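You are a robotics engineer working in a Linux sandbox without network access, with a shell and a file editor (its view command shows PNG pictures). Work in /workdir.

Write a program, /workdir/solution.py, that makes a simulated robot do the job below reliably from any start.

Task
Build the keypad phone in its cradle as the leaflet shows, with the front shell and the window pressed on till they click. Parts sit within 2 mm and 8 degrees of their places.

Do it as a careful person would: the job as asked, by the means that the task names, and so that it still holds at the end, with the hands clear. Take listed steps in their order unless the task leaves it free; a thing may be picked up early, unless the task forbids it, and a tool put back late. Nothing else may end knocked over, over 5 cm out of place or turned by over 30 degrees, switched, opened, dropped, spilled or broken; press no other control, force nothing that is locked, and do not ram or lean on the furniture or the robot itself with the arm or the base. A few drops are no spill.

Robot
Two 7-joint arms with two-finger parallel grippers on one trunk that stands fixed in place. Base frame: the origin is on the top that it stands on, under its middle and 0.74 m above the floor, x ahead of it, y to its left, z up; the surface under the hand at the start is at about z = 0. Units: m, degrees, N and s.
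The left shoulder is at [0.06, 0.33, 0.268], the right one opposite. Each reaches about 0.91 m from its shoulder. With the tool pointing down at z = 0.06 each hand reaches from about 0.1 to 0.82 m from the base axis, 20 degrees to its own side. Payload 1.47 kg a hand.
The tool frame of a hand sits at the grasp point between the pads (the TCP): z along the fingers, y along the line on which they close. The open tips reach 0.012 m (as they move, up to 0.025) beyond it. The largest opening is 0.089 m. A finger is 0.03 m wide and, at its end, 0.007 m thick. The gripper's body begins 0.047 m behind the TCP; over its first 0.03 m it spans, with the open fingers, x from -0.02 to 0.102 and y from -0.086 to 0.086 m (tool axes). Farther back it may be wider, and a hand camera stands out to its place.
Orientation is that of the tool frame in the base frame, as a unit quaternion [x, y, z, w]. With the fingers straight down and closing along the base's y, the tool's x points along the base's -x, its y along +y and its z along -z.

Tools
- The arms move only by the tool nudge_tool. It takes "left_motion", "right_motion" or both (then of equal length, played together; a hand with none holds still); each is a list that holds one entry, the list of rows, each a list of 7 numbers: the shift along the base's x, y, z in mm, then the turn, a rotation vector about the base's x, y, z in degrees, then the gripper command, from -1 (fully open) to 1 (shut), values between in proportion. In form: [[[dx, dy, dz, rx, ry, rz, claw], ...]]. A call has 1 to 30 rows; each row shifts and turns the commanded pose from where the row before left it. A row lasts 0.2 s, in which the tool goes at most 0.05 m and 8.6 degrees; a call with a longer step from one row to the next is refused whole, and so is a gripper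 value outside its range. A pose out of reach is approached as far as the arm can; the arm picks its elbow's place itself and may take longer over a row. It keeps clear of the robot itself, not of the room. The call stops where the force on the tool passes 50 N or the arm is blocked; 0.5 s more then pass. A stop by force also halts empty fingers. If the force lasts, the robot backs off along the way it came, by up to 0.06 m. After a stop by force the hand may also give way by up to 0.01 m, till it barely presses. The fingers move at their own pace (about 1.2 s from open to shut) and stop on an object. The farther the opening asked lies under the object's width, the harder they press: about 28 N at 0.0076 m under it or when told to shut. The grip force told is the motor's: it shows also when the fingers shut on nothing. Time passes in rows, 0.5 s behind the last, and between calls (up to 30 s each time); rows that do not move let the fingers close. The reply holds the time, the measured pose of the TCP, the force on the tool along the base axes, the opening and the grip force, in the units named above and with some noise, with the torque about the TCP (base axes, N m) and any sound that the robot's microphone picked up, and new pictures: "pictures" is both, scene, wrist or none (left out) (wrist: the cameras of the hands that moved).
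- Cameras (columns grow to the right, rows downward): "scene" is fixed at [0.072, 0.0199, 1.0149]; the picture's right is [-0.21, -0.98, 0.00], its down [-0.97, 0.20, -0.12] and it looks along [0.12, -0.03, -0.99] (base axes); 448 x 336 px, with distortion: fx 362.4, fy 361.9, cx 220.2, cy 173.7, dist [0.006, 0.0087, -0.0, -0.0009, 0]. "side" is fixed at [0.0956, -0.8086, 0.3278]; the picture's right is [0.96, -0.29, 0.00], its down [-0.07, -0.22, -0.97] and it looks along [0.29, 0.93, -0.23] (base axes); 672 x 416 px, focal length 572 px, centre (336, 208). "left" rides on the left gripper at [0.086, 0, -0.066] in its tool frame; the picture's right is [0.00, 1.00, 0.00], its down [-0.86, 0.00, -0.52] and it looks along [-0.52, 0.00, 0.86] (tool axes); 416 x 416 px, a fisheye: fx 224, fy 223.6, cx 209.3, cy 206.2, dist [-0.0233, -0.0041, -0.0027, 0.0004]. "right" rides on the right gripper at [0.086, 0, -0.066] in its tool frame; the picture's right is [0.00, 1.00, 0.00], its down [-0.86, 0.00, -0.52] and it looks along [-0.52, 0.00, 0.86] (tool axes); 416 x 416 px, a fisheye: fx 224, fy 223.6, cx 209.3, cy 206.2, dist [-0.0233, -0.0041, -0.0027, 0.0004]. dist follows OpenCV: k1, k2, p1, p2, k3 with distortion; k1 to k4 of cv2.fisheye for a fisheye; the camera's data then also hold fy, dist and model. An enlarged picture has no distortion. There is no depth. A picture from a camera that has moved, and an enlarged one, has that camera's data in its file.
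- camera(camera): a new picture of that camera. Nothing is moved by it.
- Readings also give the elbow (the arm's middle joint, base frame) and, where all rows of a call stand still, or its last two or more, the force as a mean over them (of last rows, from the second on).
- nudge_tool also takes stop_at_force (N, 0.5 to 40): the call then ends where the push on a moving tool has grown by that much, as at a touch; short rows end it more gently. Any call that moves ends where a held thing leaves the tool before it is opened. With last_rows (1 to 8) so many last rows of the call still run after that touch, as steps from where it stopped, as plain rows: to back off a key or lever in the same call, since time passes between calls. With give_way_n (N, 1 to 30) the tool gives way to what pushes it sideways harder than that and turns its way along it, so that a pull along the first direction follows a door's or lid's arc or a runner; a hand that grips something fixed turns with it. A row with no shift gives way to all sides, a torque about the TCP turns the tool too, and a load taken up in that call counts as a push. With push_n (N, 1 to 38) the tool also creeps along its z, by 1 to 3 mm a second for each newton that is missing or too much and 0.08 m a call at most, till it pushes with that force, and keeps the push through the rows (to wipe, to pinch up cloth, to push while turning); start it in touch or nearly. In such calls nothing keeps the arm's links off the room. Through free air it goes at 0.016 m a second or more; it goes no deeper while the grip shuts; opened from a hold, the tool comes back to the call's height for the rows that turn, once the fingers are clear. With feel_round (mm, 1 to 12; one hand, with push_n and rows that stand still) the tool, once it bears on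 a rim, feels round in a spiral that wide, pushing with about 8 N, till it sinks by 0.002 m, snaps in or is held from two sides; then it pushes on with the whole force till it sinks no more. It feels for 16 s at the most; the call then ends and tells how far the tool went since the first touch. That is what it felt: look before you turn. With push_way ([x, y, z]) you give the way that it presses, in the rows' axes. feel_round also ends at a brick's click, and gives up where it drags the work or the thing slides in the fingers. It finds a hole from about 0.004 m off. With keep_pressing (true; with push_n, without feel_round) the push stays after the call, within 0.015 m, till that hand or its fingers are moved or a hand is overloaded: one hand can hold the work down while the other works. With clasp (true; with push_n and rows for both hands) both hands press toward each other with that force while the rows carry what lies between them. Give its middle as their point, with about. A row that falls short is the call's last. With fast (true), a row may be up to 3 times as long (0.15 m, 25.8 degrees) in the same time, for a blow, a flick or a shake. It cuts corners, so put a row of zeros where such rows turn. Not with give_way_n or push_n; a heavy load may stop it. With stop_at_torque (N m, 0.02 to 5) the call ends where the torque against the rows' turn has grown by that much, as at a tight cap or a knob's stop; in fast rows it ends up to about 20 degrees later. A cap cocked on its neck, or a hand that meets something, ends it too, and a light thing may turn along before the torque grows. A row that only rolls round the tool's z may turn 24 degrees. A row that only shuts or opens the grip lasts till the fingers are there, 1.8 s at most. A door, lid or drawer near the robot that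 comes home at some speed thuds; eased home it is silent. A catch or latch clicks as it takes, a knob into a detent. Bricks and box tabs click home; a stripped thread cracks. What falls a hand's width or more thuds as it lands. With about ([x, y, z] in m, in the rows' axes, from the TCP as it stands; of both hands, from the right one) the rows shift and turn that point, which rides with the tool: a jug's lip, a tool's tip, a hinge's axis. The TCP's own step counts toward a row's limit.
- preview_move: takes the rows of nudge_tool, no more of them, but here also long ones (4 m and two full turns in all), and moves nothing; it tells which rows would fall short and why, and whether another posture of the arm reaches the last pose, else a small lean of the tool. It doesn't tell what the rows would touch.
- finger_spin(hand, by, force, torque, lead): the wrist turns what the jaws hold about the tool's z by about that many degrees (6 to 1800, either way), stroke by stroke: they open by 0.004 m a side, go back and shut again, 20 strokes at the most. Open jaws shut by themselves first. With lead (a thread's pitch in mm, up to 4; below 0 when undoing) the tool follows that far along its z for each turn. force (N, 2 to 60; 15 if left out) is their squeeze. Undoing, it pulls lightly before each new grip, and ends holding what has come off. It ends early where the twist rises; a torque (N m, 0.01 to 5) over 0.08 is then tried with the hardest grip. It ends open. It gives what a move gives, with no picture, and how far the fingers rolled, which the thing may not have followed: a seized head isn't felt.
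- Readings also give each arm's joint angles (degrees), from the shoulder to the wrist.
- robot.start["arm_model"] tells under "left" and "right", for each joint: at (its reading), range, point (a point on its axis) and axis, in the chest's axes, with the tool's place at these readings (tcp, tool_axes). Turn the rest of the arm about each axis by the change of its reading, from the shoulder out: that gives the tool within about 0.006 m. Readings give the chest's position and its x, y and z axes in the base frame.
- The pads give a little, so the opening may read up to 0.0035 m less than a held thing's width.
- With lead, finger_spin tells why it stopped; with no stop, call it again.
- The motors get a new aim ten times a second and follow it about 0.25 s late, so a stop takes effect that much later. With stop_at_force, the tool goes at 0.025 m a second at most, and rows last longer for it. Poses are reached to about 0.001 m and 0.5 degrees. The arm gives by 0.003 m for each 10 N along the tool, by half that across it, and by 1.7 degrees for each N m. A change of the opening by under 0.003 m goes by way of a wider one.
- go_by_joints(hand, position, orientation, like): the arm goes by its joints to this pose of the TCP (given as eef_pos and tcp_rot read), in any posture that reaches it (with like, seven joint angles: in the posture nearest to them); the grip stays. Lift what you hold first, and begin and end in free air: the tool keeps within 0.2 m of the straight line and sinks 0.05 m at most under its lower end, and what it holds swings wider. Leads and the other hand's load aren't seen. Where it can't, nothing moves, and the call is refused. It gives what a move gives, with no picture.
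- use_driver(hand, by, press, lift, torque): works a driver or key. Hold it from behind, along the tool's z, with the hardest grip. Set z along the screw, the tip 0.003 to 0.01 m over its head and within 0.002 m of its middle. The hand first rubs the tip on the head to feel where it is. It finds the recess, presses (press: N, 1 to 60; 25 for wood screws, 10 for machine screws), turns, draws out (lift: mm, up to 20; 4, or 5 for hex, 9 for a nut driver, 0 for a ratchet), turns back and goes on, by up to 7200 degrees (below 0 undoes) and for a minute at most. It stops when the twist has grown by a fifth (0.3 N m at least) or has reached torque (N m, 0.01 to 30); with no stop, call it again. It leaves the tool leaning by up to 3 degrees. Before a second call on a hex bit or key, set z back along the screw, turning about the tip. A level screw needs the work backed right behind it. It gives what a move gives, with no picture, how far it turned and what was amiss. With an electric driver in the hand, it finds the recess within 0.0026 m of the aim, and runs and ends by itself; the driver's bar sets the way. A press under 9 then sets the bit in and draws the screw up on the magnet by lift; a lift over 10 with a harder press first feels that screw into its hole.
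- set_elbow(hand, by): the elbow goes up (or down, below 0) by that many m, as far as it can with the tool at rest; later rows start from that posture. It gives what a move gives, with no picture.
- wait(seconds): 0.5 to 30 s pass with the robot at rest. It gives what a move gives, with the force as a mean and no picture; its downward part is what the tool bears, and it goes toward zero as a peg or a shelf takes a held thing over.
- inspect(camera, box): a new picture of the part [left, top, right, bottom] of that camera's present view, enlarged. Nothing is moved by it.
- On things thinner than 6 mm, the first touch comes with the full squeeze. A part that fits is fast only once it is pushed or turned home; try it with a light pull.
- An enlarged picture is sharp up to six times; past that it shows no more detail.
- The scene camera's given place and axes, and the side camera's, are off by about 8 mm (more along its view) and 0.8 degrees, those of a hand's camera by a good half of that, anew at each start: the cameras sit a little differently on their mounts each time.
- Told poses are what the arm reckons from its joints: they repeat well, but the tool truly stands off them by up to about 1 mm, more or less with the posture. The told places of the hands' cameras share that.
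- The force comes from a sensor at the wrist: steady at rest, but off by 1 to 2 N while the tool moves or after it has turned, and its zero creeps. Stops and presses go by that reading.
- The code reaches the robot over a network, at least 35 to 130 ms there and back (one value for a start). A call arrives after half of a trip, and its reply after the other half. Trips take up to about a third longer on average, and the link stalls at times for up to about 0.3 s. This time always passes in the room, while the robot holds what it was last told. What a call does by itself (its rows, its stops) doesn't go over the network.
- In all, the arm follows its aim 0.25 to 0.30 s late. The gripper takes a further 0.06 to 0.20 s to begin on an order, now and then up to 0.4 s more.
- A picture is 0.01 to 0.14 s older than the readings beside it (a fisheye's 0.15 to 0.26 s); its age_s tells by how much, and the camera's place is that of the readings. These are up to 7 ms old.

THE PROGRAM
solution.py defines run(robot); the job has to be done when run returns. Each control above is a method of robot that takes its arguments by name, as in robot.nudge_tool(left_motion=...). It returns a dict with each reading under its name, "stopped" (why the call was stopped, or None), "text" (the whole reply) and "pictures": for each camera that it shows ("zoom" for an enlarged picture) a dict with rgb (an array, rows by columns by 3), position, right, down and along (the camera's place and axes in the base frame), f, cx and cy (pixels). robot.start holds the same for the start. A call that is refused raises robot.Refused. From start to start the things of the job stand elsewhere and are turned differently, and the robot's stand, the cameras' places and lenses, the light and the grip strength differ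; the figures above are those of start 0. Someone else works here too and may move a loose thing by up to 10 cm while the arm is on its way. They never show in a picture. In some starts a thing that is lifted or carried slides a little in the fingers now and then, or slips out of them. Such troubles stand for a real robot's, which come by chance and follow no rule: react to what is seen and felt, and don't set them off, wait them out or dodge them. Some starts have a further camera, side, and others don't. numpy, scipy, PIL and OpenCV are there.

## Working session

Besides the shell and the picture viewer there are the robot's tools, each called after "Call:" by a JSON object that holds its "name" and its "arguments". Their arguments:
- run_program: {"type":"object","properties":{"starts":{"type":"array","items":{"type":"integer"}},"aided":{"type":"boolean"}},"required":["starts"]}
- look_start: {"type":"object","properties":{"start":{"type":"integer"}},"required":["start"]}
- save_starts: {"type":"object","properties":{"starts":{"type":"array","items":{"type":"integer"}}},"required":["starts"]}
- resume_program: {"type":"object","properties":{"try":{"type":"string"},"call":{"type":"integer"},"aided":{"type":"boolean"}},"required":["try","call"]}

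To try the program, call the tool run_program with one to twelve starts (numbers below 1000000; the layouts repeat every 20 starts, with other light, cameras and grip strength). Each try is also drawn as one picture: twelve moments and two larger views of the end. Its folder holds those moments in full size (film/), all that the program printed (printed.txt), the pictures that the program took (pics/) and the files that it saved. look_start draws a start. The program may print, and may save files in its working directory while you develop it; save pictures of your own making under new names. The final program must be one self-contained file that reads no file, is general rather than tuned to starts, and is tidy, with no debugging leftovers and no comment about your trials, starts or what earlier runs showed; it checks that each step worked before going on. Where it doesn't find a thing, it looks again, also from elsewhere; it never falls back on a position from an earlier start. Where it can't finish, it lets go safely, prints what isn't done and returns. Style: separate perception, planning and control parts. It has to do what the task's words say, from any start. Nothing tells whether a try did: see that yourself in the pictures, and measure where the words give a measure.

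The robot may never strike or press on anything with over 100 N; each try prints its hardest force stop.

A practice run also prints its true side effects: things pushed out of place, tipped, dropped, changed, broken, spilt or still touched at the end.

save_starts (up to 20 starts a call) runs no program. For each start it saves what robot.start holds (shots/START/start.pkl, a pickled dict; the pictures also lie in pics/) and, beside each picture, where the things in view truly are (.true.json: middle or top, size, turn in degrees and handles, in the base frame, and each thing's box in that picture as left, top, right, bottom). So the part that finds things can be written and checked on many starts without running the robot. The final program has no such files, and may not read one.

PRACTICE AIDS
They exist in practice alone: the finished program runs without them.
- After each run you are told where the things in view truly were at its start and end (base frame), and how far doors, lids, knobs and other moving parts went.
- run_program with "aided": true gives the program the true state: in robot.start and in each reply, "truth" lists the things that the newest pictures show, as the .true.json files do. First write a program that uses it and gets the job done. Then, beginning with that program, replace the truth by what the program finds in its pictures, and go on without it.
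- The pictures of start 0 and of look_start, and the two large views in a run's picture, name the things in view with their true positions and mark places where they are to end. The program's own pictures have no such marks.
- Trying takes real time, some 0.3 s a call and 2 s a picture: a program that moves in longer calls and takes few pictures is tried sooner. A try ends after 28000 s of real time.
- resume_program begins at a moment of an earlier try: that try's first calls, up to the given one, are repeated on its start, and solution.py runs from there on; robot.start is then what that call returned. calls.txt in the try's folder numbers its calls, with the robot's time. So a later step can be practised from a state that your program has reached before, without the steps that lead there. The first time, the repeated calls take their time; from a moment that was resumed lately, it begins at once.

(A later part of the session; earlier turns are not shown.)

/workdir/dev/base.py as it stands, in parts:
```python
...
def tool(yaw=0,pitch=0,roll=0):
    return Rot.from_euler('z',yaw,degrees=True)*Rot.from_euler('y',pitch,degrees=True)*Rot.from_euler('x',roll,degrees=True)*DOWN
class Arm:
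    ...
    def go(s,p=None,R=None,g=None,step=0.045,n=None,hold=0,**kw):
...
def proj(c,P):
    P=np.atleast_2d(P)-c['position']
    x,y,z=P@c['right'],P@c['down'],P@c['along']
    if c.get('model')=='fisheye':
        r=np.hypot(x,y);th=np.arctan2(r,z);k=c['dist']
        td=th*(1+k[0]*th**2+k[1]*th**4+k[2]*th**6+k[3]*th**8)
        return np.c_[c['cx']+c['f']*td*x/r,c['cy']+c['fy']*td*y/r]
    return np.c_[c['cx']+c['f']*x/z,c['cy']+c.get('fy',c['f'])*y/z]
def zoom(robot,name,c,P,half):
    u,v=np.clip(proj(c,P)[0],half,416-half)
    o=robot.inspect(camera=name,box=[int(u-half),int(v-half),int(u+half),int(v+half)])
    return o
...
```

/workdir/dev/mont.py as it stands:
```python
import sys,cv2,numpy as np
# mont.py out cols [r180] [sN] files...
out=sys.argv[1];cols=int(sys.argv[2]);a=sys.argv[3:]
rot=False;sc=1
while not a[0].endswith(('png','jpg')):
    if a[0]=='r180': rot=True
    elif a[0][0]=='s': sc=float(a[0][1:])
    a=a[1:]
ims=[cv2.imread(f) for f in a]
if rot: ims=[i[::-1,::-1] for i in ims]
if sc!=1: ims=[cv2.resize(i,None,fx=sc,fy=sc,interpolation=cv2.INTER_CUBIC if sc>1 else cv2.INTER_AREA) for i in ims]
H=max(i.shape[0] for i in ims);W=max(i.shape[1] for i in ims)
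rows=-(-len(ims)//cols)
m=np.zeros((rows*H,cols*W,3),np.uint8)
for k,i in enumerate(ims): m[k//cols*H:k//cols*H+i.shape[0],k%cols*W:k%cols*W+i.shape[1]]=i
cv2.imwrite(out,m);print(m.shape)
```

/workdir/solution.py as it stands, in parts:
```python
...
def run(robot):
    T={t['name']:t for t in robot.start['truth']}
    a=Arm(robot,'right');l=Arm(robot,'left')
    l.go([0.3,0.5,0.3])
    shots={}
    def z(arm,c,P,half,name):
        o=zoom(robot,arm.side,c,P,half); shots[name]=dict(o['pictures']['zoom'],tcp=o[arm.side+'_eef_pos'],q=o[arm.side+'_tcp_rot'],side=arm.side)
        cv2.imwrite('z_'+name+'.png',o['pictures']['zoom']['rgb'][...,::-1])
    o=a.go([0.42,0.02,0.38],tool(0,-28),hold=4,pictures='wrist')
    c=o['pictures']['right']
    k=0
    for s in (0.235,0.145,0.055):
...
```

View /workdir/runs/004_start0/film.png

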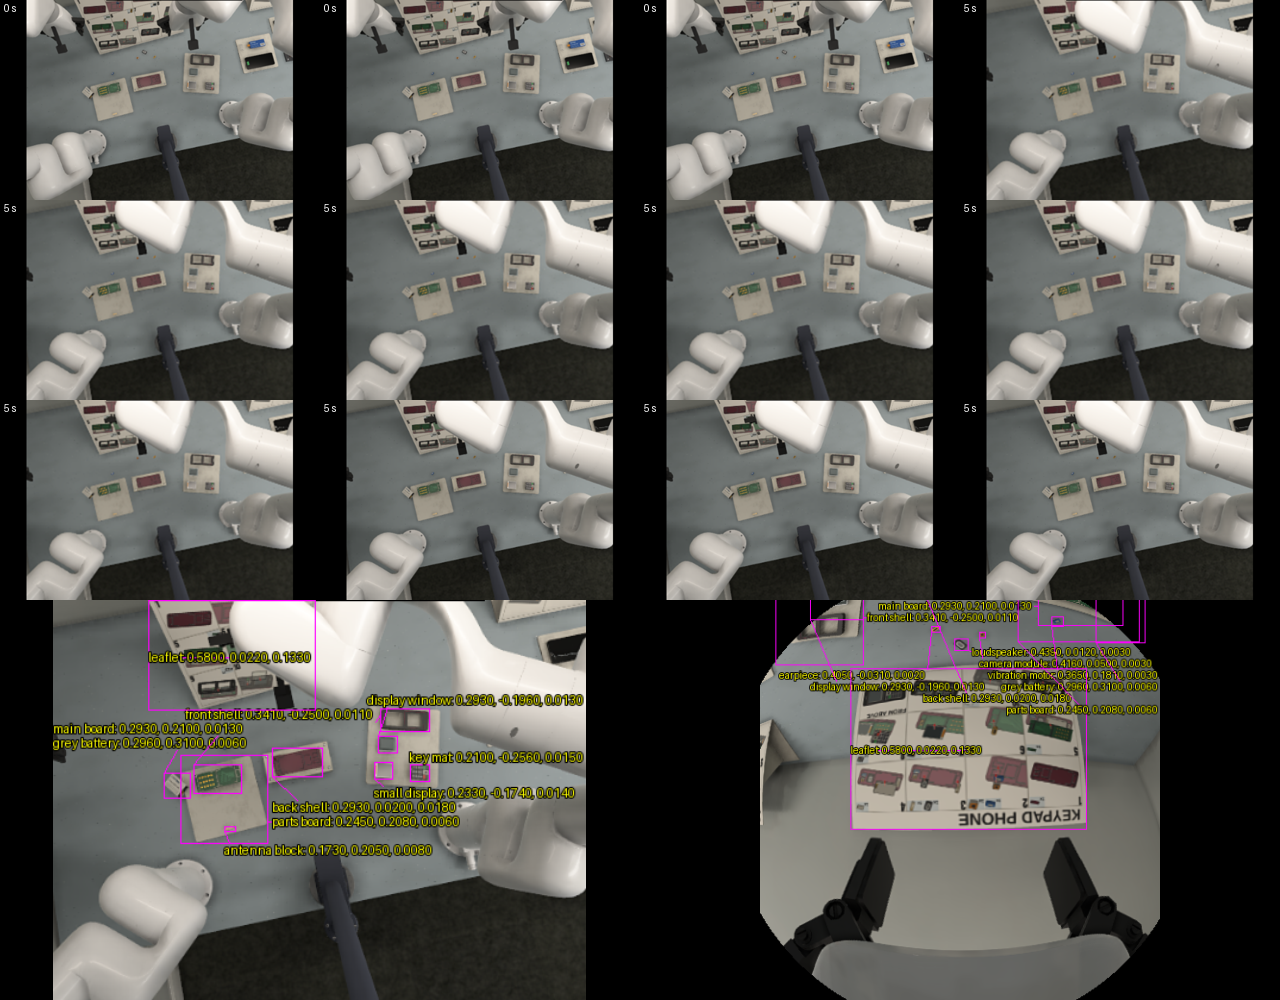

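```bash
cd /workdir; sed -i "s/tcp=o\[arm.side+'_eef_pos'\],q=o\[arm.side+'_tcp_rot'\]/tcp=arm.last[arm.side+'_eef_pos'],q=arm.last[arm.side+'_tcp_rot']/; s/l.go(\[0.3,0.5,0.3\])/l.go([0.42,0.33,0.3])/" solution.py
cat > dev/ortho.py <<'E'
import sys,pickle,numpy as np,cv2
sys.path.insert(0,'/workdir/dev')
from base import proj
def ortho(c,x0,x1,y0,y1,res,z=0):
    xs=np.arange(x1,x0,-res);ys=np.arange(y1,y0,-res)
    X,Y=np.meshgrid(xs,ys,indexing='ij')
    uv=proj(c,np.c_[X.ravel(),Y.ravel(),np.full(X.size,z)]).reshape(*X.shape,2).astype(np.float32)
    return cv2.remap(c['rgb'],uv[...,0],uv[...,1],cv2.INTER_CUBIC)
if __name__=='__main__':
    ims=[]
    for s,cam in ((0,'left'),(9,'scene')):
        d=pickle.load(open(f'/workdir/shots/{s}/start.pkl','rb'))
        im=ortho(d['pictures'][cam],-0.2,0.9,-0.8,0.8,0.002).copy()
        for x in np.arange(-0.2,0.9,0.1):
            r=int((0.9-x)/0.002);cv2.line(im,(0,r),(800,r),(255,255,0),1);cv2.putText(im,'%.1f'%x,(0,r),0,0.4,(255,0,0))
        for y in np.arange(-0.8,0.8,0.1):
            r=int((0.8-y)/0.002);cv2.line(im,(r,0),(r,800),(255,255,0),1);cv2.putText(im,'%.1f'%y,(r,12),0,0.4,(255,0,0))
        ims.append(im)
    cv2.imwrite('/workdir/v/a.png',np.hstack(ims)[...,::-1])
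E
python3 dev/ortho.py
python3 - <<'E'
import json,pickle
for s in range(20):
    t=json.load(open(f'shots/{s}/pics/000_scene.true.json'))['things']
    T={}
    for o in t: T.setdefault(o['name'],[]).append(o)
    b=T.get('back shell',[{'centre':[0.243,-0.08]}])[0]['centre']
    out='%2d (%.3f,%.2f) '%(s,b[0],b[1])
    for n in ('vibration motor','camera module','loudspeaker','antenna block','grey battery','earpiece','leaflet'):
        if n in T:
            o=T[n][0];out+='%s(%d,%d,%d%s) '%(n[:3],o['centre'][0]*1000,o['centre'][1]*1000,o['centre'][2]*1000,' T%d'%o['tilt'] if o['tilt'] else '')
        else: out+=n[:3]+'? '
    print(out,[ (o['centre'][:2],o['yaw']) for o in T['parts board']][:2])
E
```

```text
 0 (0.293,0.02) vib(365,181,3) cam(416,50,3) lou(439,12,3) ant(173,205,8) gre(296,310,6 T7) ear(405,-31,2) lea(580,22,133)  [([0.245, 0.208], -87.0), ([0.281, -0.234], -105.0)]
 1 (0.293,-0.08) vib(320,148,8) cam(389,-54,3) lou(303,-171,3) ant(277,154,8) gre(188,224,3) ear(292,3,2) lea(550,40,133)  [([0.408, -0.306], -97.0), ([0.341, 0.134], -95.0)]
 2 (0.293,0.12) vib(348,10,3) cam(311,231,3) lou(415,213,3) ant(212,87,3) gre(219,152,3) ear(233,40,2) lea(559,106,133)  [([0.297, -0.131], -65.0), ([0.245, 0.36], -78.0)]
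 3 (0.243,0.12) vib(174,110,3) cam(371,441,3) lou(144,179,3) ant(239,449,3) gre(187,480,3) ear(376,69,2) lea(531,198,133)  [([0.244, 0.308], -93.0), ([0.295, -0.093], -98.0)]
 4 (0.293,0.02) vib(249,349,3) cam(213,193,3) lou(200,303,3) ant(61,129,3) gre(331,245,8) ear? lea(593,10,133)  [([0.384, 0.242], -91.0), ([0.362, -0.212], -100.0)]
 5 (0.293,0.02) vib(143,50,3) cam(195,271,8) lou(298,182,7 T25) ant(252,237,8) gre(379,-18,3) ear(153,21,2) lea(611,-35,133)  [([0.335, -0.23], -58.0), ([0.272, 0.266], -64.0)]
 6 (0.293,0.02) vib(372,19,3) cam(297,199,8) lou(269,337,8) ant(344,78,3) gre(178,-4,3) ear(210,-85,5 T24) lea(571,-20,133)  [([0.275, 0.252], -73.0), ([0.218, -0.18], -103.0)]
 7 (0.243,-0.08) vib? cam(333,309,3) lou(337,207,8) ant(108,20,3) gre(377,-82,3) ear(174,-59,2) lea(559,-121,133)  [([0.289, -0.329], -65.0), ([0.3, 0.141], -91.0)]
 8 (0.293,0.12) vib(447,-64,3) cam(422,85,3) lou(248,158,3) ant(194,100,3) gre(249,227,6 T6) ear? lea(605,73,133)  [([0.312, 0.348], -75.0), ([0.303, -0.085], -82.0)]
 9 (0.243,-0.03) vib(315,-74,3) cam(326,257,8) lou(159,253,3) ant(249,241,8) gre(337,35,3) ear(346,-38,2) lea(513,-84,133)  [([0.273, 0.175], -90.0), ([0.238, -0.21], -92.0)]
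10 (0.293,0.02) vib? cam? lou(112,98,3) ant(461,199,3) gre(149,223,3) ear(297,-342,2) lea(600,114,133)  [([0.334, 0.206], -82.0), ([0.2, -0.165], -105.0)]
11 (0.243,-0.08) vib(294,101,8) cam(188,-121,3) lou(120,82,3) ant(99,22,3) gre(353,-68,3) ear(102,-197,2) lea(526,-104,133)  [([0.28, 0.152], -67.0), ([0.285, -0.31], -89.0)]
12 (0.243,-0.08) vib(340,-4,3) cam(233,-63,3) lou(525,150,3) ant(239,-16,3) gre(295,267,6 T6) ear(332,-168,2) lea(561,-161,133)  [([0.323, -0.615], -90.0)]
13 (0.293,0.02) vib(377,-25,3) cam(156,253,3) lou(148,-34,3) ant(190,337,3) gre(430,306,8) ear(94,-139,2) lea(609,84,133)  [([0.359, 0.229], -95.0), ([0.318, -0.201], -107.0)]
14 (0.293,0.02) vib(377,4,3) cam(368,151,8) lou(286,371,3) ant(273,202,8) gre(321,287,6 T6) ear(426,39,2) lea(569,-25,133)  [([0.286, 0.187], -91.0), ([0.244, -0.195], -122.0)]
15 (0.293,-0.08) vib(407,167,8) cam? lou(350,169,8) ant(143,147,3) gre(124,84,3) ear(294,-428,2) lea(545,-93,133)  [([0.325, 0.103], -90.0), ([0.323, -0.615], -90.0)]
16 (0.243,-0.03) vib? cam(366,-153,3) lou(300,280,3) ant(176,133,3) gre(379,8,3) ear(409,-250,2) lea(557,1,133)  [([0.238, -0.259], -90.0), ([0.292, 0.167], -86.0)]
17 (0.293,0.32) vib(227,373,3) cam(339,396,3) lou(426,463,7 T46) ant(169,527,3) gre(363,621,6 T6) ear(343,298,2) lea(582,340,133)  [([0.337, 0.516], -89.0)]
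18 (0.293,0.02) vib(371,181,3) cam(441,197,3) lou(221,96,3) ant(304,280,8) gre(377,-16,3) ear(425,1,2) lea(580,122,133)  [([0.254, -0.218], -88.0), ([0.231, 0.249], -100.0)]
19 (0.293,0.02) vib? cam? lou(136,240,3) ant(346,228,8) gre(380,27,3) ear(313,-67,2) lea(597,18,133)  [([0.328, -0.215], -65.0), ([0.356, 0.239], -97.0)]
```

View /workdir/v/a.png

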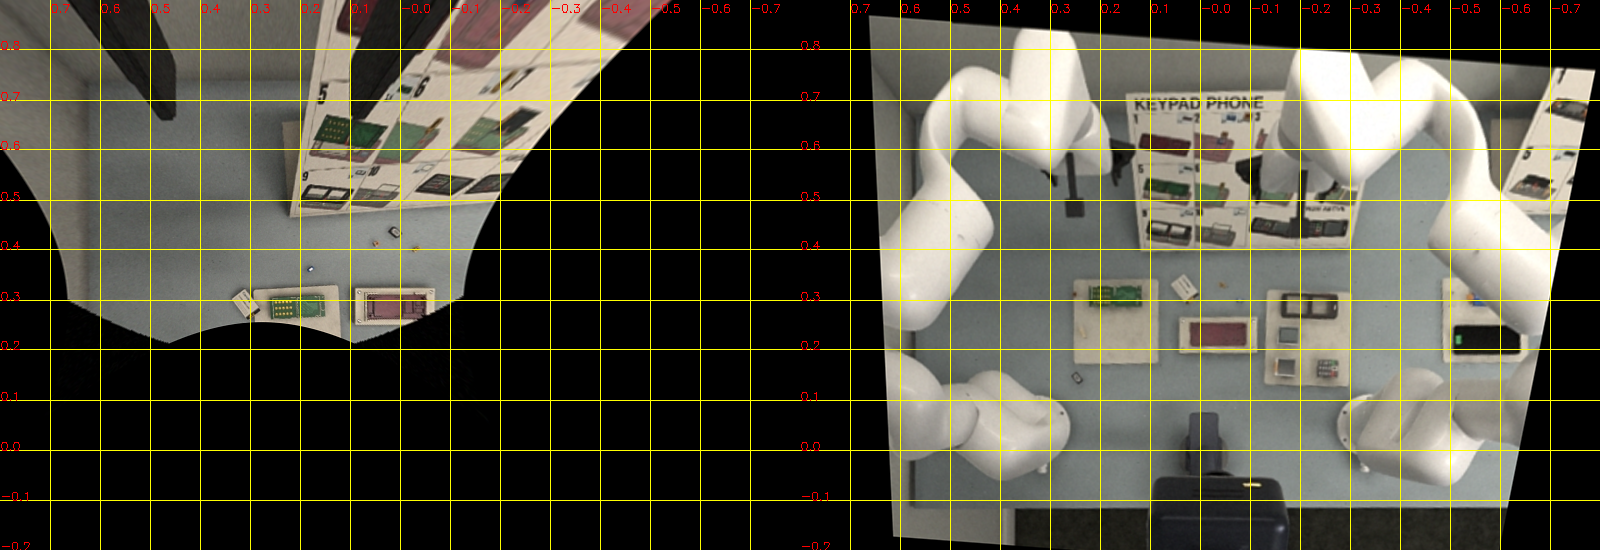

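Call:
{"name": "run_program", "arguments": {"starts": [0], "aided": true}}

```text
start 0: the program ran to its end; ended at 84 s after 73 calls; force stops 0; side effects: pressed on wallx- with the arm or base; picture: runs/005_start0/film.png
truly, at the start (base frame, m): antenna block middle [0.173, 0.205, 0.008], turned -176.0 degrees; loudspeaker middle [0.439, 0.012, 0.003], turned 139.0 degrees; camera module middle [0.416, 0.05, 0.003], turned -154.0 degrees; vibration motor middle [0.365, 0.181, 0.003], turned 127.0 degrees; grey battery middle [0.296, 0.31, 0.006], turned -142.0 degrees; main board middle [0.293, 0.21, 0.013], turned -87.0 degrees; key mat middle [0.21, -0.256, 0.015], turned -105.0 degrees; small display middle [0.233, -0.174, 0.014], turned -105.0 degrees; earpiece middle [0.405, -0.031, 0.002], turned -145.0 degrees; front shell middle [0.341, -0.25, 0.011], turned -105.0 degrees; display window middle [0.293, -0.196, 0.013], turned -105.0 degrees; leaflet middle [0.58, 0.022, 0.133], turned -86.0 degrees; parts board middle [0.245, 0.208, 0.006], turned -87.0 degrees; parts board middle [0.281, -0.234, 0.006], turned -105.0 degrees; back shell middle [0.293, 0.02, 0.018], turned -90.0 degrees
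truly, at the end (base frame, m): antenna block middle [0.173, 0.205, 0.008], turned -176.0 degrees; loudspeaker middle [0.439, 0.012, 0.003], turned 139.0 degrees; camera module middle [0.416, 0.05, 0.003], turned -154.0 degrees; vibration motor middle [0.365, 0.181, 0.003], turned 127.0 degrees; grey battery middle [0.296, 0.31, 0.006], turned -142.0 degrees; main board middle [0.293, 0.21, 0.013], turned -87.0 degrees; key mat middle [0.21, -0.256, 0.015], turned -105.0 degrees; small display middle [0.233, -0.174, 0.014], turned -105.0 degrees; earpiece middle [0.405, -0.031, 0.002], turned -145.0 degrees; front shell middle [0.341, -0.25, 0.011], turned -105.0 degrees; display window middle [0.293, -0.196, 0.013], turned -105.0 degrees; parts board middle [0.245, 0.208, 0.006], turned -87.0 degrees; back shell middle [0.293, 0.02, 0.018], turned -90.0 degrees; parts board middle [0.281, -0.234, 0.006], turned -105.0 degrees; connector bracket middle [0.365, -0.449, 0.007], turned -90.0 degrees; new screen middle [0.281, -0.515, 0.012], turned -90.0 degrees
STOP stopped in row 3 (left hand): the arm was blocked (forearm on something outside); the commanded pose is now the measured one
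```

```bash
cd /workdir; ls runs/005_start0 | head -60 | tr '\n' ' '; R=runs/005_start0; python3 dev/mont.py v/a.png 4 r180 $R/z_leaf*.png; python3 dev/mont.py v/b.png 4 $R/z_front* $R/z_display* $R/z_key* $R/z_small*;  python3 dev/mont.py v/c.png 4 $R/z_ear* $R/z_lou* $R/z_cam* $R/z_vib* $R/z_ant* $R/z_grey* $R/z_main* $R/z_back*[12].png
```

```text
calls.txt film film.png pics printed.txt shots.pkl solution.py z_antenna_block0.png z_antenna_block1.png z_back_shell0.png z_back_shell1.png z_back_shell2.png z_camera_module0.png z_camera_module1.png z_display_window0.png z_display_window1.png z_display_window2.png z_earpiece0.png z_earpiece1.png z_front_shell0.png z_front_shell1.png z_front_shell2.png z_grey_battery0.png z_grey_battery1.png z_key_mat0.png z_key_mat1.png z_key_mat2.png z_leaf01.png z_leaf02.png z_leaf03.png z_leaf04.png z_leaf05.png z_leaf06.png z_leaf07.png z_leaf08.png z_leaf09.png z_leaf10.png z_leaf11.png z_leaf12.png z_loudspeaker0.png z_loudspeaker1.png z_main_board0.png z_main_board1.png z_small_display0.png z_small_display1.png z_small_display2.png z_vibration_motor0.png z_vibration_motor1.png (1248, 1664, 3)
(1248, 1664, 3)
(1664, 1664, 3)
```

View /workdir/v/a.png

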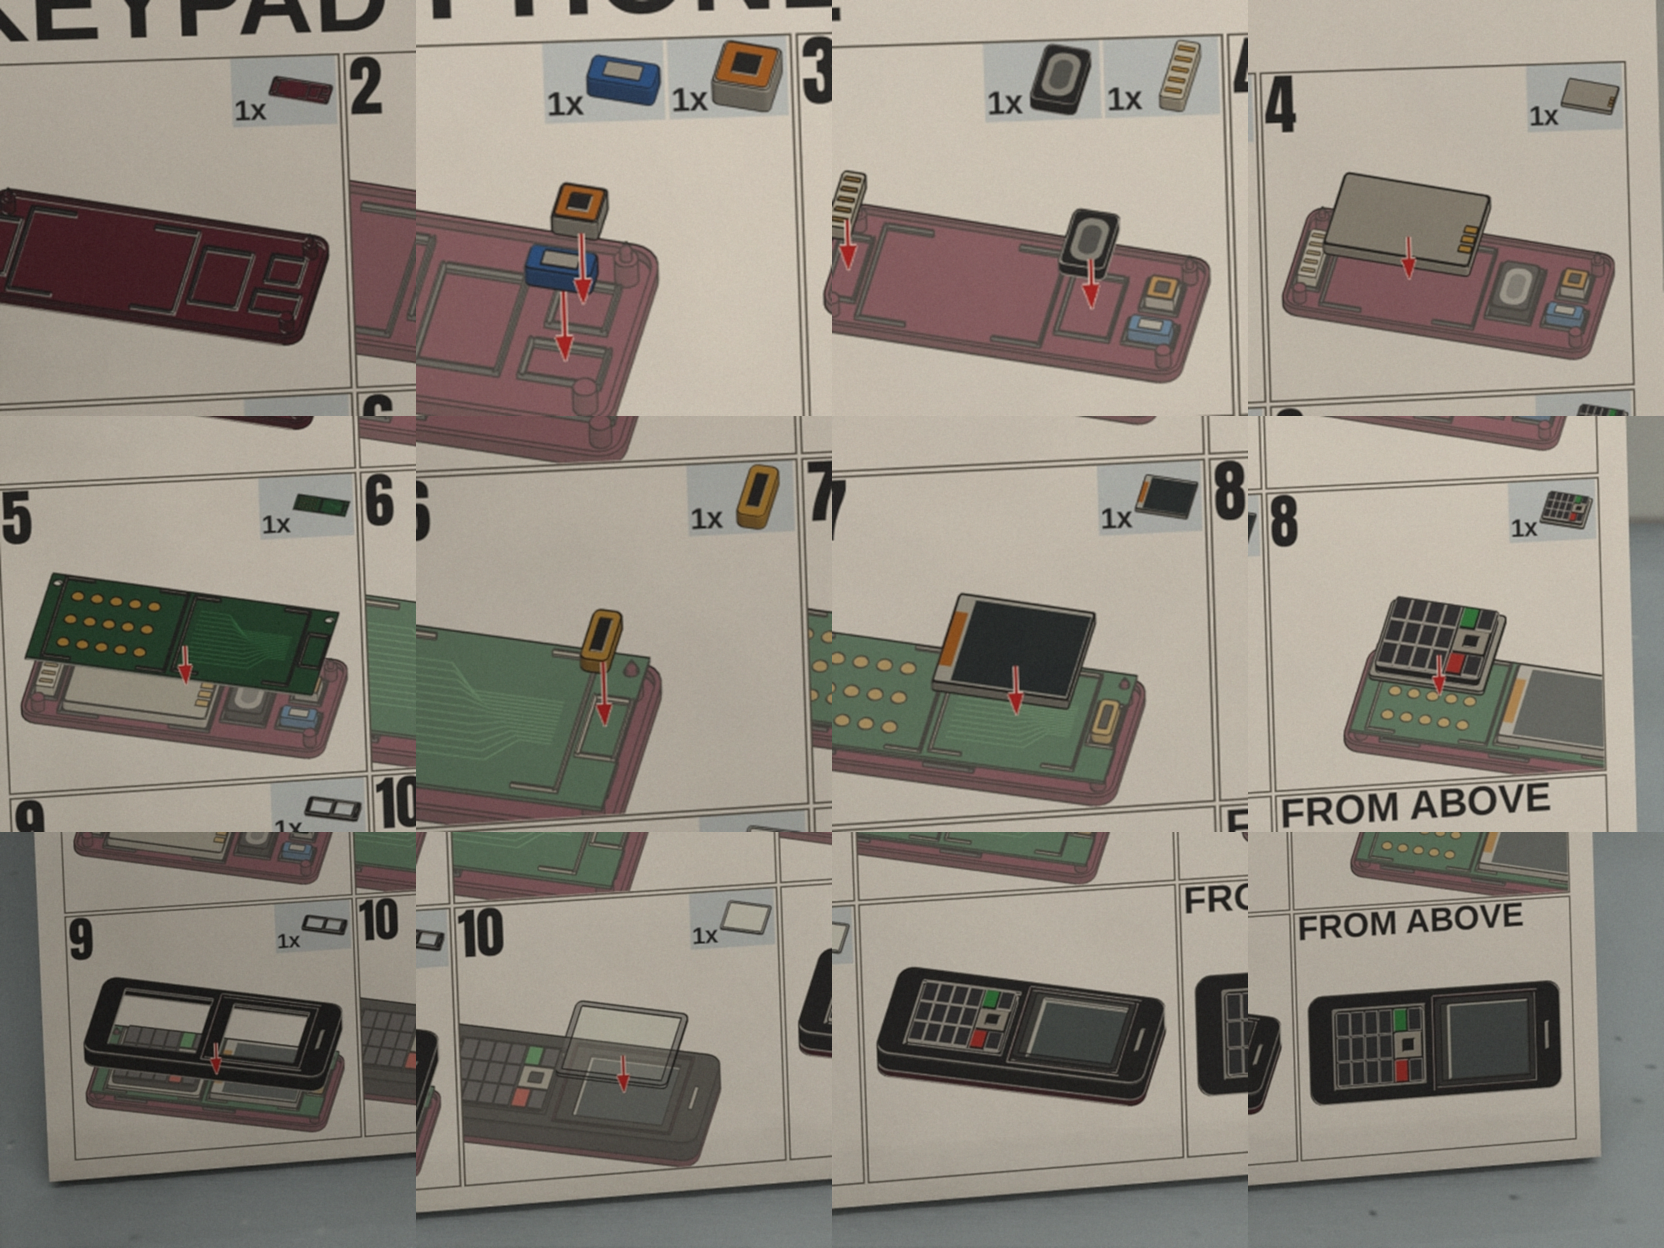

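View /workdir/v/b.png

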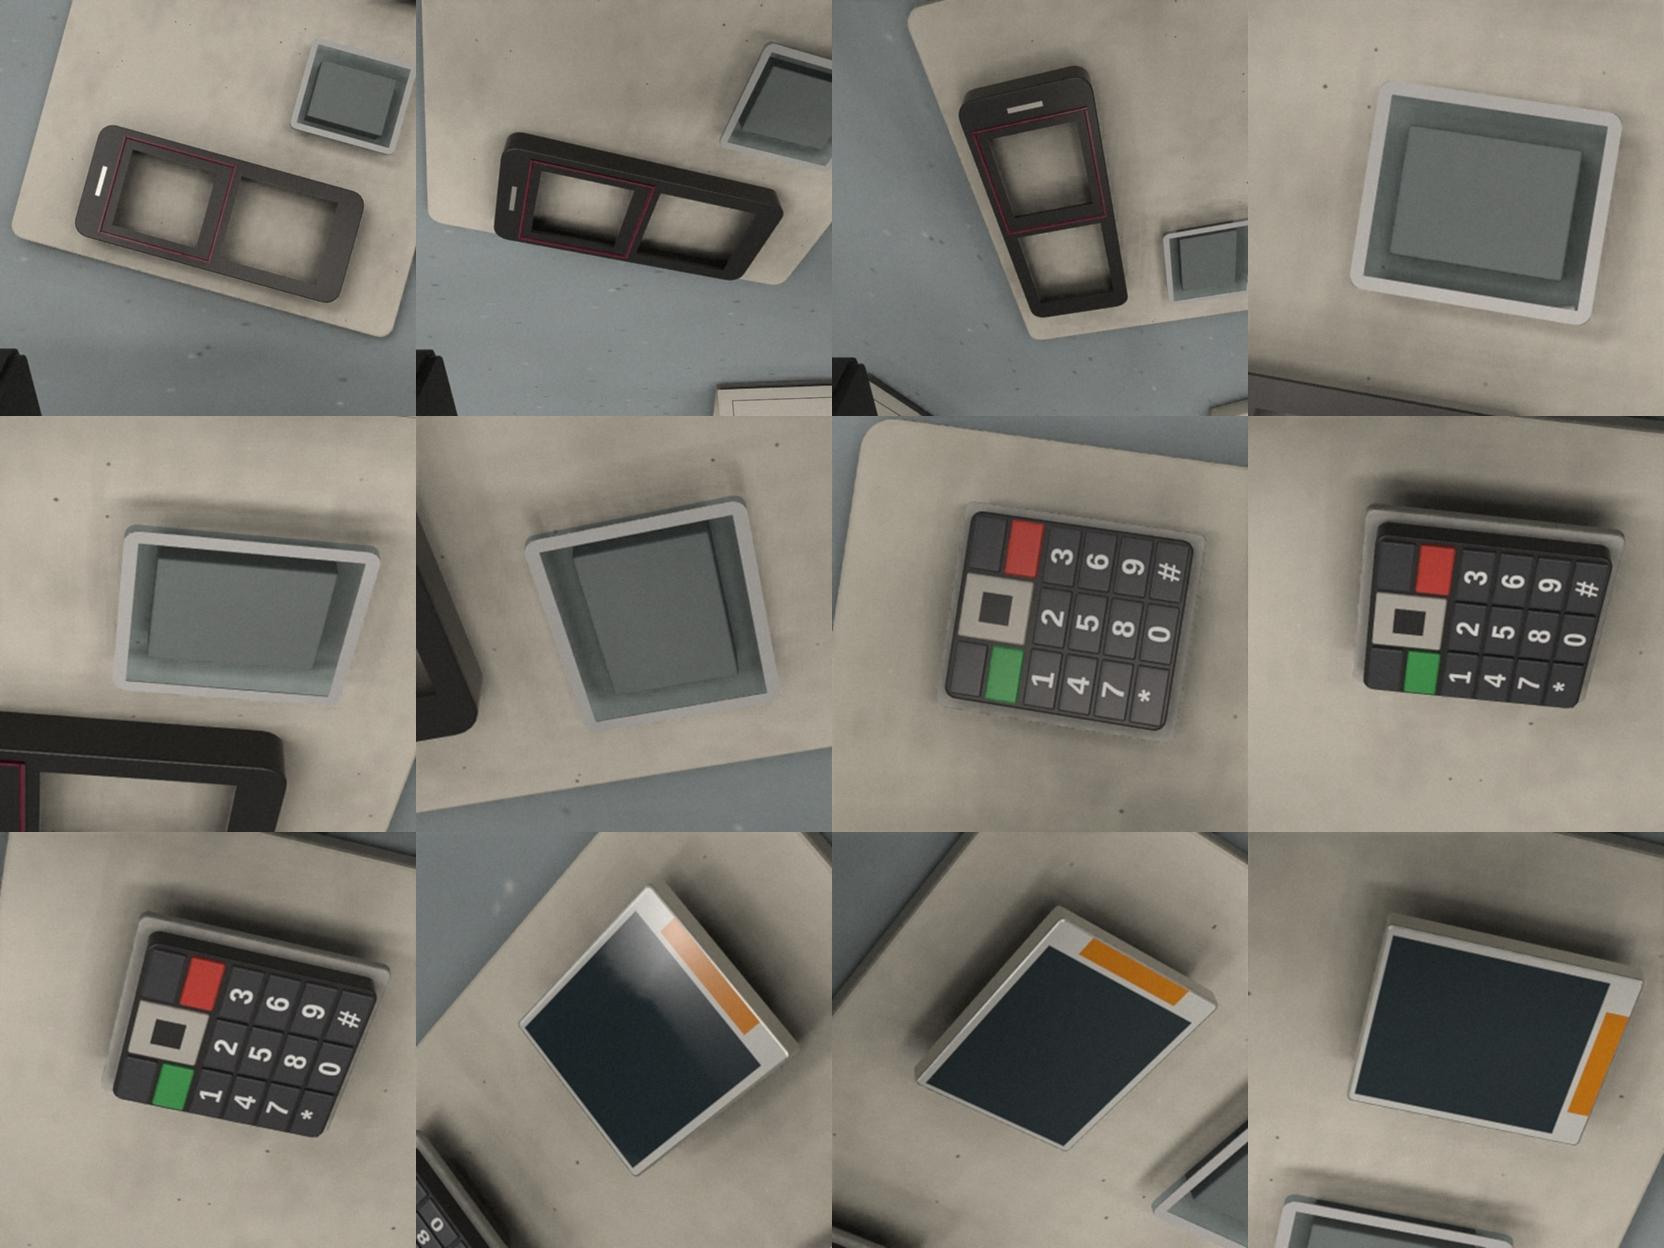

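View /workdir/v/c.png

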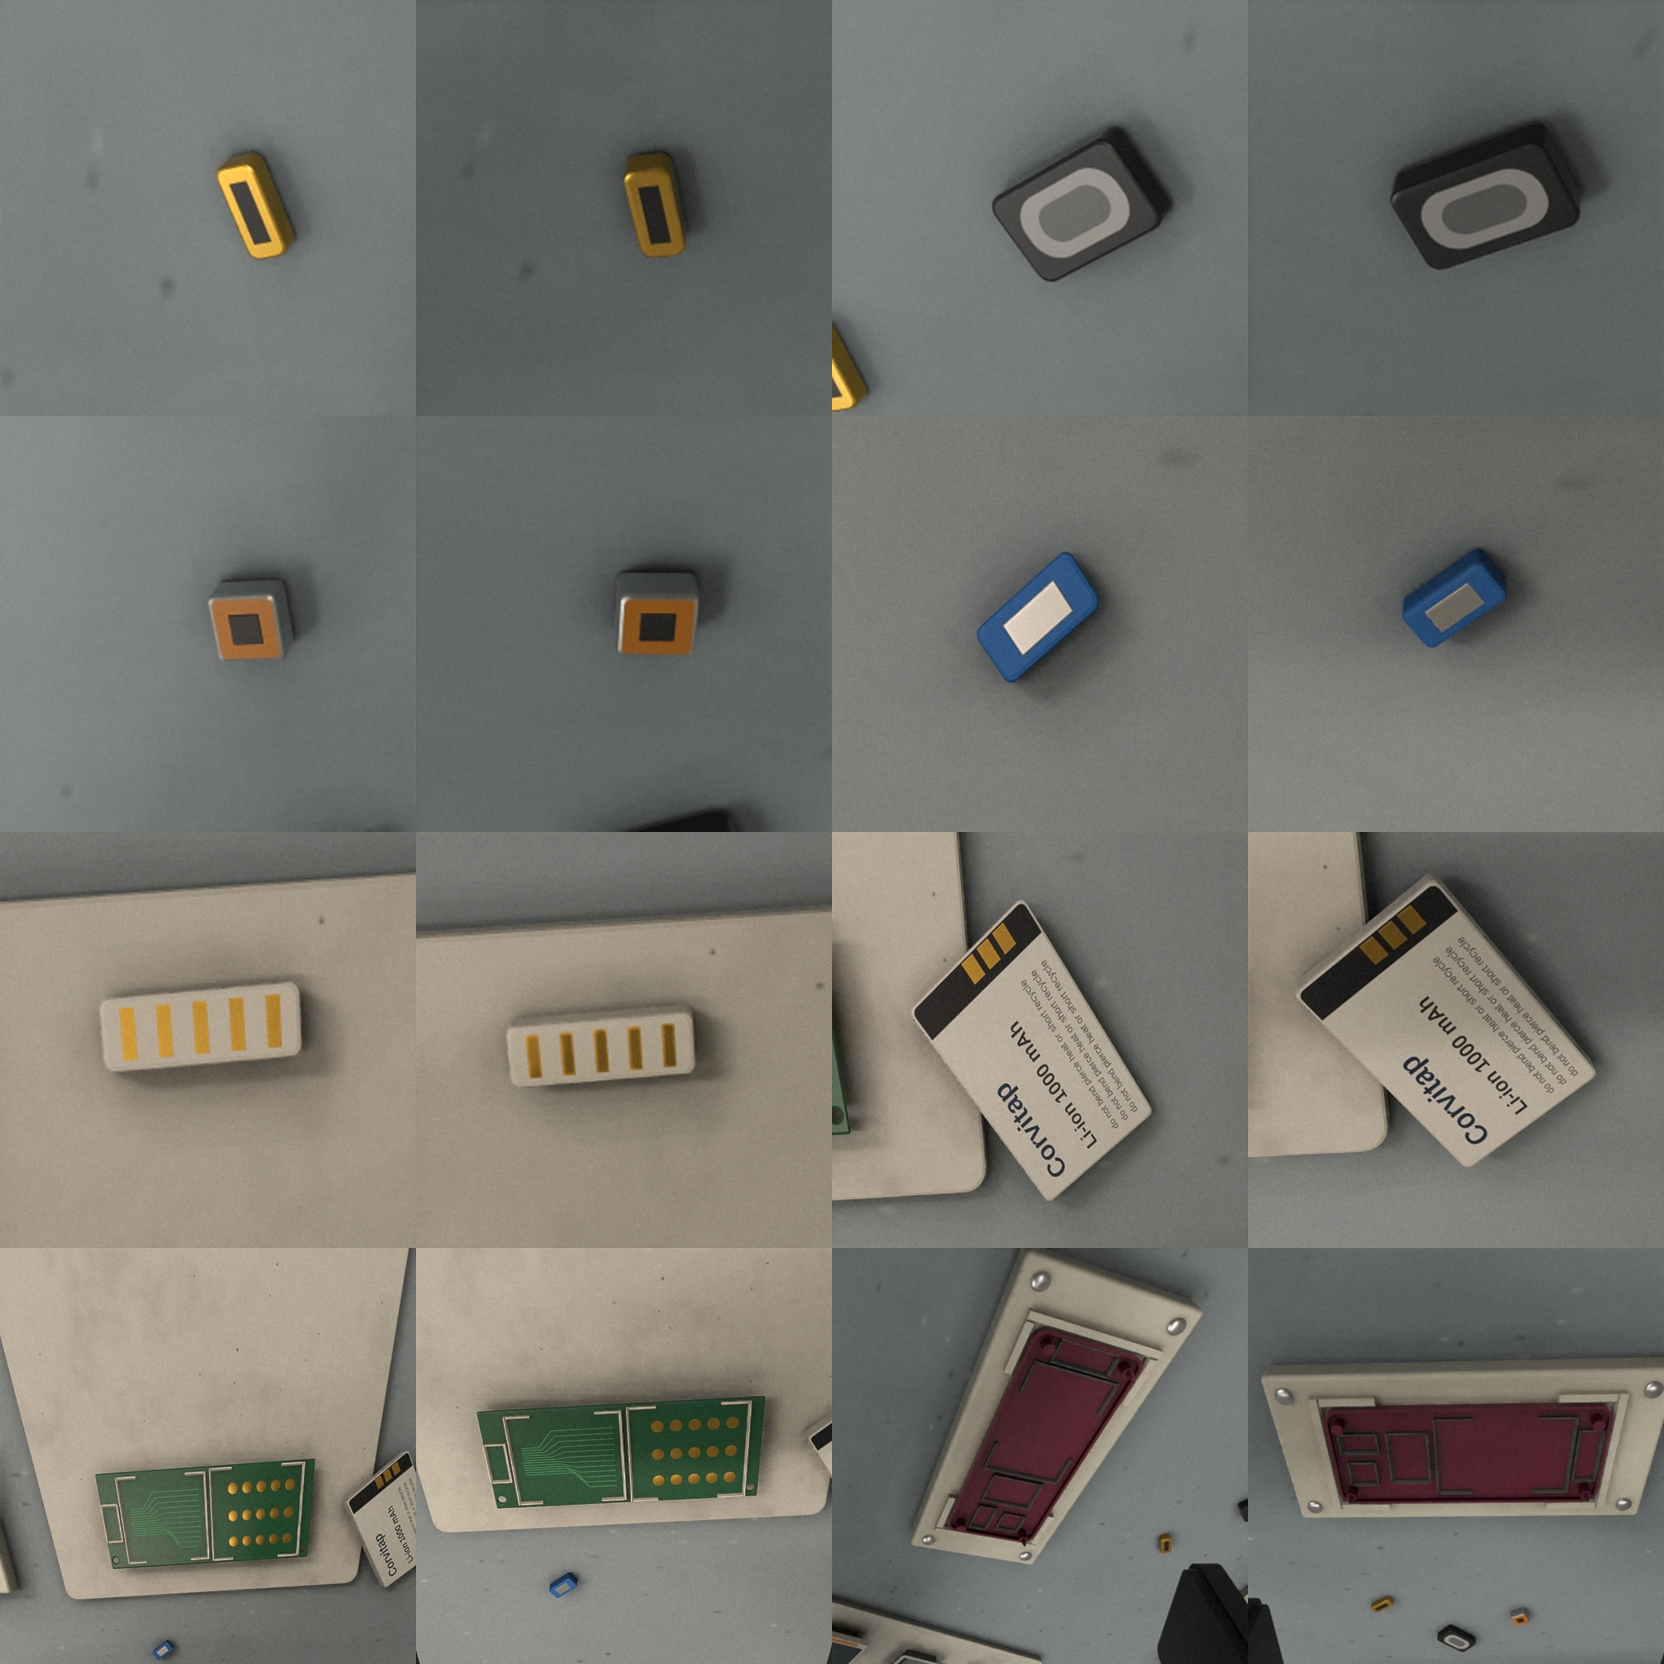

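```bash
cd /workdir
cat dev/base.py > solution.py; cat >> solution.py <<'E'
LOG=[]
def st(o,s): return np.array(o[s+'_eef_pos']),Rot.from_quat(o[s+'_tcp_rot'])
def show(tag,a,o):
    p,R=st(o,a.side)
    print(tag,'t',o['t'],'err',np.round((p-a.p)*1000,1),np.round((R*a.R.inv()).as_rotvec(degrees=True),2),'p',p,'F',o[a.side+'_ft_force'],'w',o[a.side+'_opening'],o[a.side+'_finger_force'])
    LOG.append((tag,a.side,{k:v for k,v in o.items() if k not in('pictures','truth')}))
def run(robot):
    a=Arm(robot,'right');l=Arm(robot,'left')
    LOG.append(('start','both',{k:v for k,v in robot.start.items() if k not in('pictures','truth')}))
    shots={}
    def z(arm,c,P,half,name):
        o=zoom(robot,arm.side,c,P,half); shots[name]=dict(o['pictures']['zoom'],tcp=arm.last[arm.side+'_eef_pos'],q=arm.last[arm.side+'_tcp_rot'],side=arm.side,all={k:v for k,v in arm.last.items() if k not in('pictures','truth')})
        cv2.imwrite('z_'+name+'.png',o['pictures']['zoom']['rgb'][...,::-1])
    print(robot.preview_move(right_motion=[[[-280,140,-300,0,0,0,-1]]])['text'])
    print(robot.preview_move(right_motion=[[[-50,140,-200,0,0,0,-1]]]))
    print(robot.preview_move(left_motion=[[[-290,60,0,0,0,0,-1],[0,0,-220,0,0,0,-1]]])['text'])
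    o=robot.set_elbow(hand='left',by=0.1);print(o['text']);show('elbow',l,o)
    for p,y in (([0.35,0.2,0.2],0),([0.3,0.1,0.1],0),([0.3,0.1,0.1],60),([0.2,0.12,0.1],60),([0.38,0.25,0.1],-60),([0.38,0.28,0.25],0)):
        o=l.go(p,tool(y));show('l',l,o)
    for p,y in (([0.35,-0.2,0.2],0),([0.3,-0.0,0.1],0),([0.3,0,0.1],60),([0.2,-0.12,0.1],60),([0.38,-0.35,0.1],-60),([0.38,-0.1,0.06],0)):
        o=a.go(p,tool(y));show('r',a,o)
    for i in range(2): o=a.go(hold=1);show('hold',a,o)
    for d in ([.3,0,0],[.3,0,0],[.3,0,0],[-.3,0,0],[-.3,0,0],[0,.3,0],[0,.3,0],[0,-.3,0],[0,0,.3],[0,0,.3],[0,0,-.3]):
        o=a.go(a.p+np.array(d)/1000);show('small',a,o)
    for g in (-1,-0.6,-0.2,0.2,0.6,0.85,1):
        o=a.go([0.38,-0.1,0.03],tool(),g=g,hold=4);show('above',a,o)
        o=a.go([0.38,-0.1,0.005],n=25,stop_at_force=3);show('touch',a,o)
        if g==-1: print(o['text'])
        o=robot.wait(seconds=0.5);show('wait',a,o)
        o=a.go(a.p+[0,0,-0.001],hold=3);show('more',a,o)
        o=a.go(a.p+[0,0,-0.001],hold=3);show('more',a,o)
        o=a.go([0.38,-0.1,0.03],tool())
    a.go([0.33,-0.06,0.2],tool(),g=0.6)
    l.go([0.33,0.2,0.28],tool(90))
    R=Rot.from_euler('z',90,degrees=True)*tool(0,0)
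    R=Rot.from_euler('z',-90,degrees=True)*tool(0,-59)
    l.go([0.33,0.2,0.28],tool(0))
    l.go([0.33,0.2,0.28],tool(-90))
    cam=R.apply([0.086,0,-0.066])
    o=l.go(np.array([0.33,0.18,0.175])-cam,R,hold=4,pictures='wrist');show('l',l,o);c=o['pictures']['left']
    z(l,c,[0.33,-0.06,0.20],40,'f0');z(l,c,[0.33,-0.06,0.25],110,'f1')
    a.go(R=tool(90),hold=3);l.last=a.last
    z(l,c,[0.33,-0.06,0.20],40,'f2');z(l,c,[0.33,-0.06,0.25],110,'f3')
    a.go(R=tool(40),hold=3,g=-0.3);l.last=a.last
    z(l,c,[0.33,-0.06,0.20],40,'f4')
    o=robot.inspect(camera='side',box=[0,150,200,350]);cv2.imwrite('z_f5.png',o['pictures']['zoom']['rgb'][...,::-1])
    pickle.dump((shots,LOG),open('shots.pkl','wb'))
E
```

```text
(no output)
```

Call:
{"name": "run_program", "arguments": {"starts": [20]}}

```text
start 20: the program ran to its end; ended at 123 s after 84 calls; force stops 0; side effects: pressed on wallx- with the arm or base; picture: runs/006_start20/film.png
truly, at the start (base frame, m): antenna block middle [0.173, 0.205, 0.008], turned -176.0 degrees; loudspeaker middle [0.439, 0.012, 0.003], turned 139.0 degrees; camera module middle [0.416, 0.05, 0.003], turned -154.0 degrees; vibration motor middle [0.365, 0.181, 0.003], turned 127.0 degrees; grey battery middle [0.296, 0.31, 0.006], turned -142.0 degrees; main board middle [0.293, 0.21, 0.013], turned -87.0 degrees; key mat middle [0.21, -0.256, 0.015], turned -105.0 degrees; small display middle [0.233, -0.174, 0.014], turned -105.0 degrees; earpiece middle [0.405, -0.031, 0.002], turned -145.0 degrees; front shell middle [0.341, -0.25, 0.011], turned -105.0 degrees; display window middle [0.293, -0.196, 0.013], turned -105.0 degrees; leaflet middle [0.58, 0.022, 0.133], turned -86.0 degrees; parts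 board middle [0.245, 0.208, 0.006], turned -87.0 degrees; parts board middle [0.281, -0.234, 0.006], turned -105.0 degrees; back shell middle [0.293, 0.02, 0.018], turned -90.0 degrees; connector bracket middle [0.365, -0.449, 0.007], turned -90.0 degrees
truly, at the end (base frame, m): antenna block middle [0.173, 0.205, 0.008], turned -176.0 degrees; loudspeaker middle [0.439, 0.012, 0.003], turned 139.0 degrees; vibration motor middle [0.365, 0.181, 0.003], turned 127.0 degrees; grey battery middle [0.296, 0.31, 0.006], turned -142.0 degrees; main board middle [0.293, 0.21, 0.013], turned -87.0 degrees; key mat middle [0.21, -0.256, 0.015], turned -105.0 degrees; small display middle [0.233, -0.174, 0.014], turned -105.0 degrees; earpiece middle [0.405, -0.031, 0.002], turned -145.0 degrees; front shell middle [0.341, -0.25, 0.011], turned -105.0 degrees; display window middle [0.293, -0.196, 0.013], turned -105.0 degrees; back shell middle [0.293, 0.02, 0.018], turned -90.0 degrees; parts board middle [0.281, -0.234, 0.006], turned -105.0 degrees; parts board middle [0.245, 0.208, 0.006], turned -87.0 degrees; leaflet middle [0.58, 0.022, 0.133], turned -86.0 degrees; connector bracket middle [0.365, -0.449, 0.007], turned -90.0 degrees
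 [ 0.3807 -0.1001  0.0245] F [-0.2, -0.1, 0.2] w 0.036 0.0
more t 76.0 err [0.1 0.1 0.9] [0. 0. 0.] p [ 0.3808 -0.1     0.0244] F [-1.3, -0.9, 3.3] w 0.036 0.0
more t 77.4 err [0.1 0.3 1.8] [-0.11 -0.    0.  ] p [ 0.3808 -0.0998  0.0243] F [-2.4, -1.8, 6.5] w 0.0364 1.1
above t 80.2 err [-0.4 -0.1 -0.5] [-0.23  0.   -0.23] p [ 0.3796 -0.1001  0.0295] F [0.1, -0.1, 0.0] w 0.0178 0.0
STOP stopped in row 6 (right hand): the force on the tool changed by as much as was asked; the commanded pose now lies on the row's line, as far along as the tool got
touch t 82.0 err [0. 0. 0.] [0. 0. 0.] p [ 0.3793 -0.1002  0.025 ] F [-0.1, 0.0, -0.1] w 0.0178 0.1
wait t 83.1 err [-0.1  0.   0. ] [-0.11  0.   -0.  ] p [ 0.3792 -0.1002  0.025 ] F [-0.3, -0.1, 0.0] w 0.0178 0.1
more t 84.5 err [0.  0.1 0.9] [0. 0. 0.] p [ 0.3793 -0.1001  0.0249] F [-1.3, -1.0, 3.2] w 0.0175 0.0
more t 86.0 err [0.  0.3 1.9] [-0.11  0.   -0.  ] p [ 0.3793 -0.0999  0.0249] F [-2.7, -1.9, 6.8] w 0.0178 0.5
above t 88.8 err [-0.6  0.1 -0.1] [ 0.34 -0.23 -0.23] p [ 0.3794 -0.0999  0.0299] F [-0.3, -0.2, 0.0] w 0.0059 0.1
STOP stopped in row 8 (right hand): the force on the tool changed by as much as was asked; the commanded pose now lies on the row's line, as far along as the tool got
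touch t 91.0 err [0. 0. 0.] [0. 0. 0.] p [ 0.3803 -0.0998  0.0248] F [0.3, 0.0, 0.6] w 0.0059 0.0
wait t 92.1 err [-0.2 -0.1  0. ] [0. 0. 0.] p [ 0.3801 -0.0999  0.0248] F [0.1, 0.2, 0.6] w 0.0059 0.0
more t 93.5 err [-0.1  0.   0.9] [-0.11  0.11  0.  ] p [ 0.3802 -0.0998  0.0247] F [-0.7, -0.5, 3.3] w 0.0059 0.1
more t 95.0 err [-0.1  0.   1.9] [-0.11  0.11  0.  ] p [ 0.3802 -0.0998  0.0247] F [-2.0, -1.8, 7.0] w 0.0059 0.2
above t 97.6 err [-1.1  0.   0.1] [-0.34  0.23  0.46] p [ 0.3789 -0.1     0.0301] F [0.1, 0.1, -0.1] w 0.0 22.9
STOP stopped in row 7 (right hand): the force on the tool changed by as much as was asked; the commanded pose now lies on the row's line, as far along as the tool got
touch t 99.8 err [0. 0. 0.] [0. 0. 0.] p [ 0.3796 -0.0995  0.0244] F [0.0, 0.0, 0.1] w 0.0 22.6
wait t 100.8 err [ 0.  -0.1  0. ] [0. 0. 0.] p [ 0.3796 -0.0996  0.0244] F [0.0, 0.0, 0.0] w 0.0 22.6
more t 102.2 err [ 0.1 -0.1  0.9] [ 0.   -0.11  0.  ] p [ 0.3797 -0.0996  0.0243] F [-1.1, -0.8, 3.2] w 0.0 22.7
more t 103.6 err [ 0.1 -0.1  1.9] [-0.11 -0.12 -0.11] p [ 0.3797 -0.0996  0.0243] F [-2.3, -1.9, 6.7] w 0.0 22.7
l t 116.4 err [-1.7 79.3 45.5] [40.04  0.18 -0.19] p [0.3283 0.1584 0.2602] F [0.4, 0.5, 0.0] w 0.0889 0.2
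```

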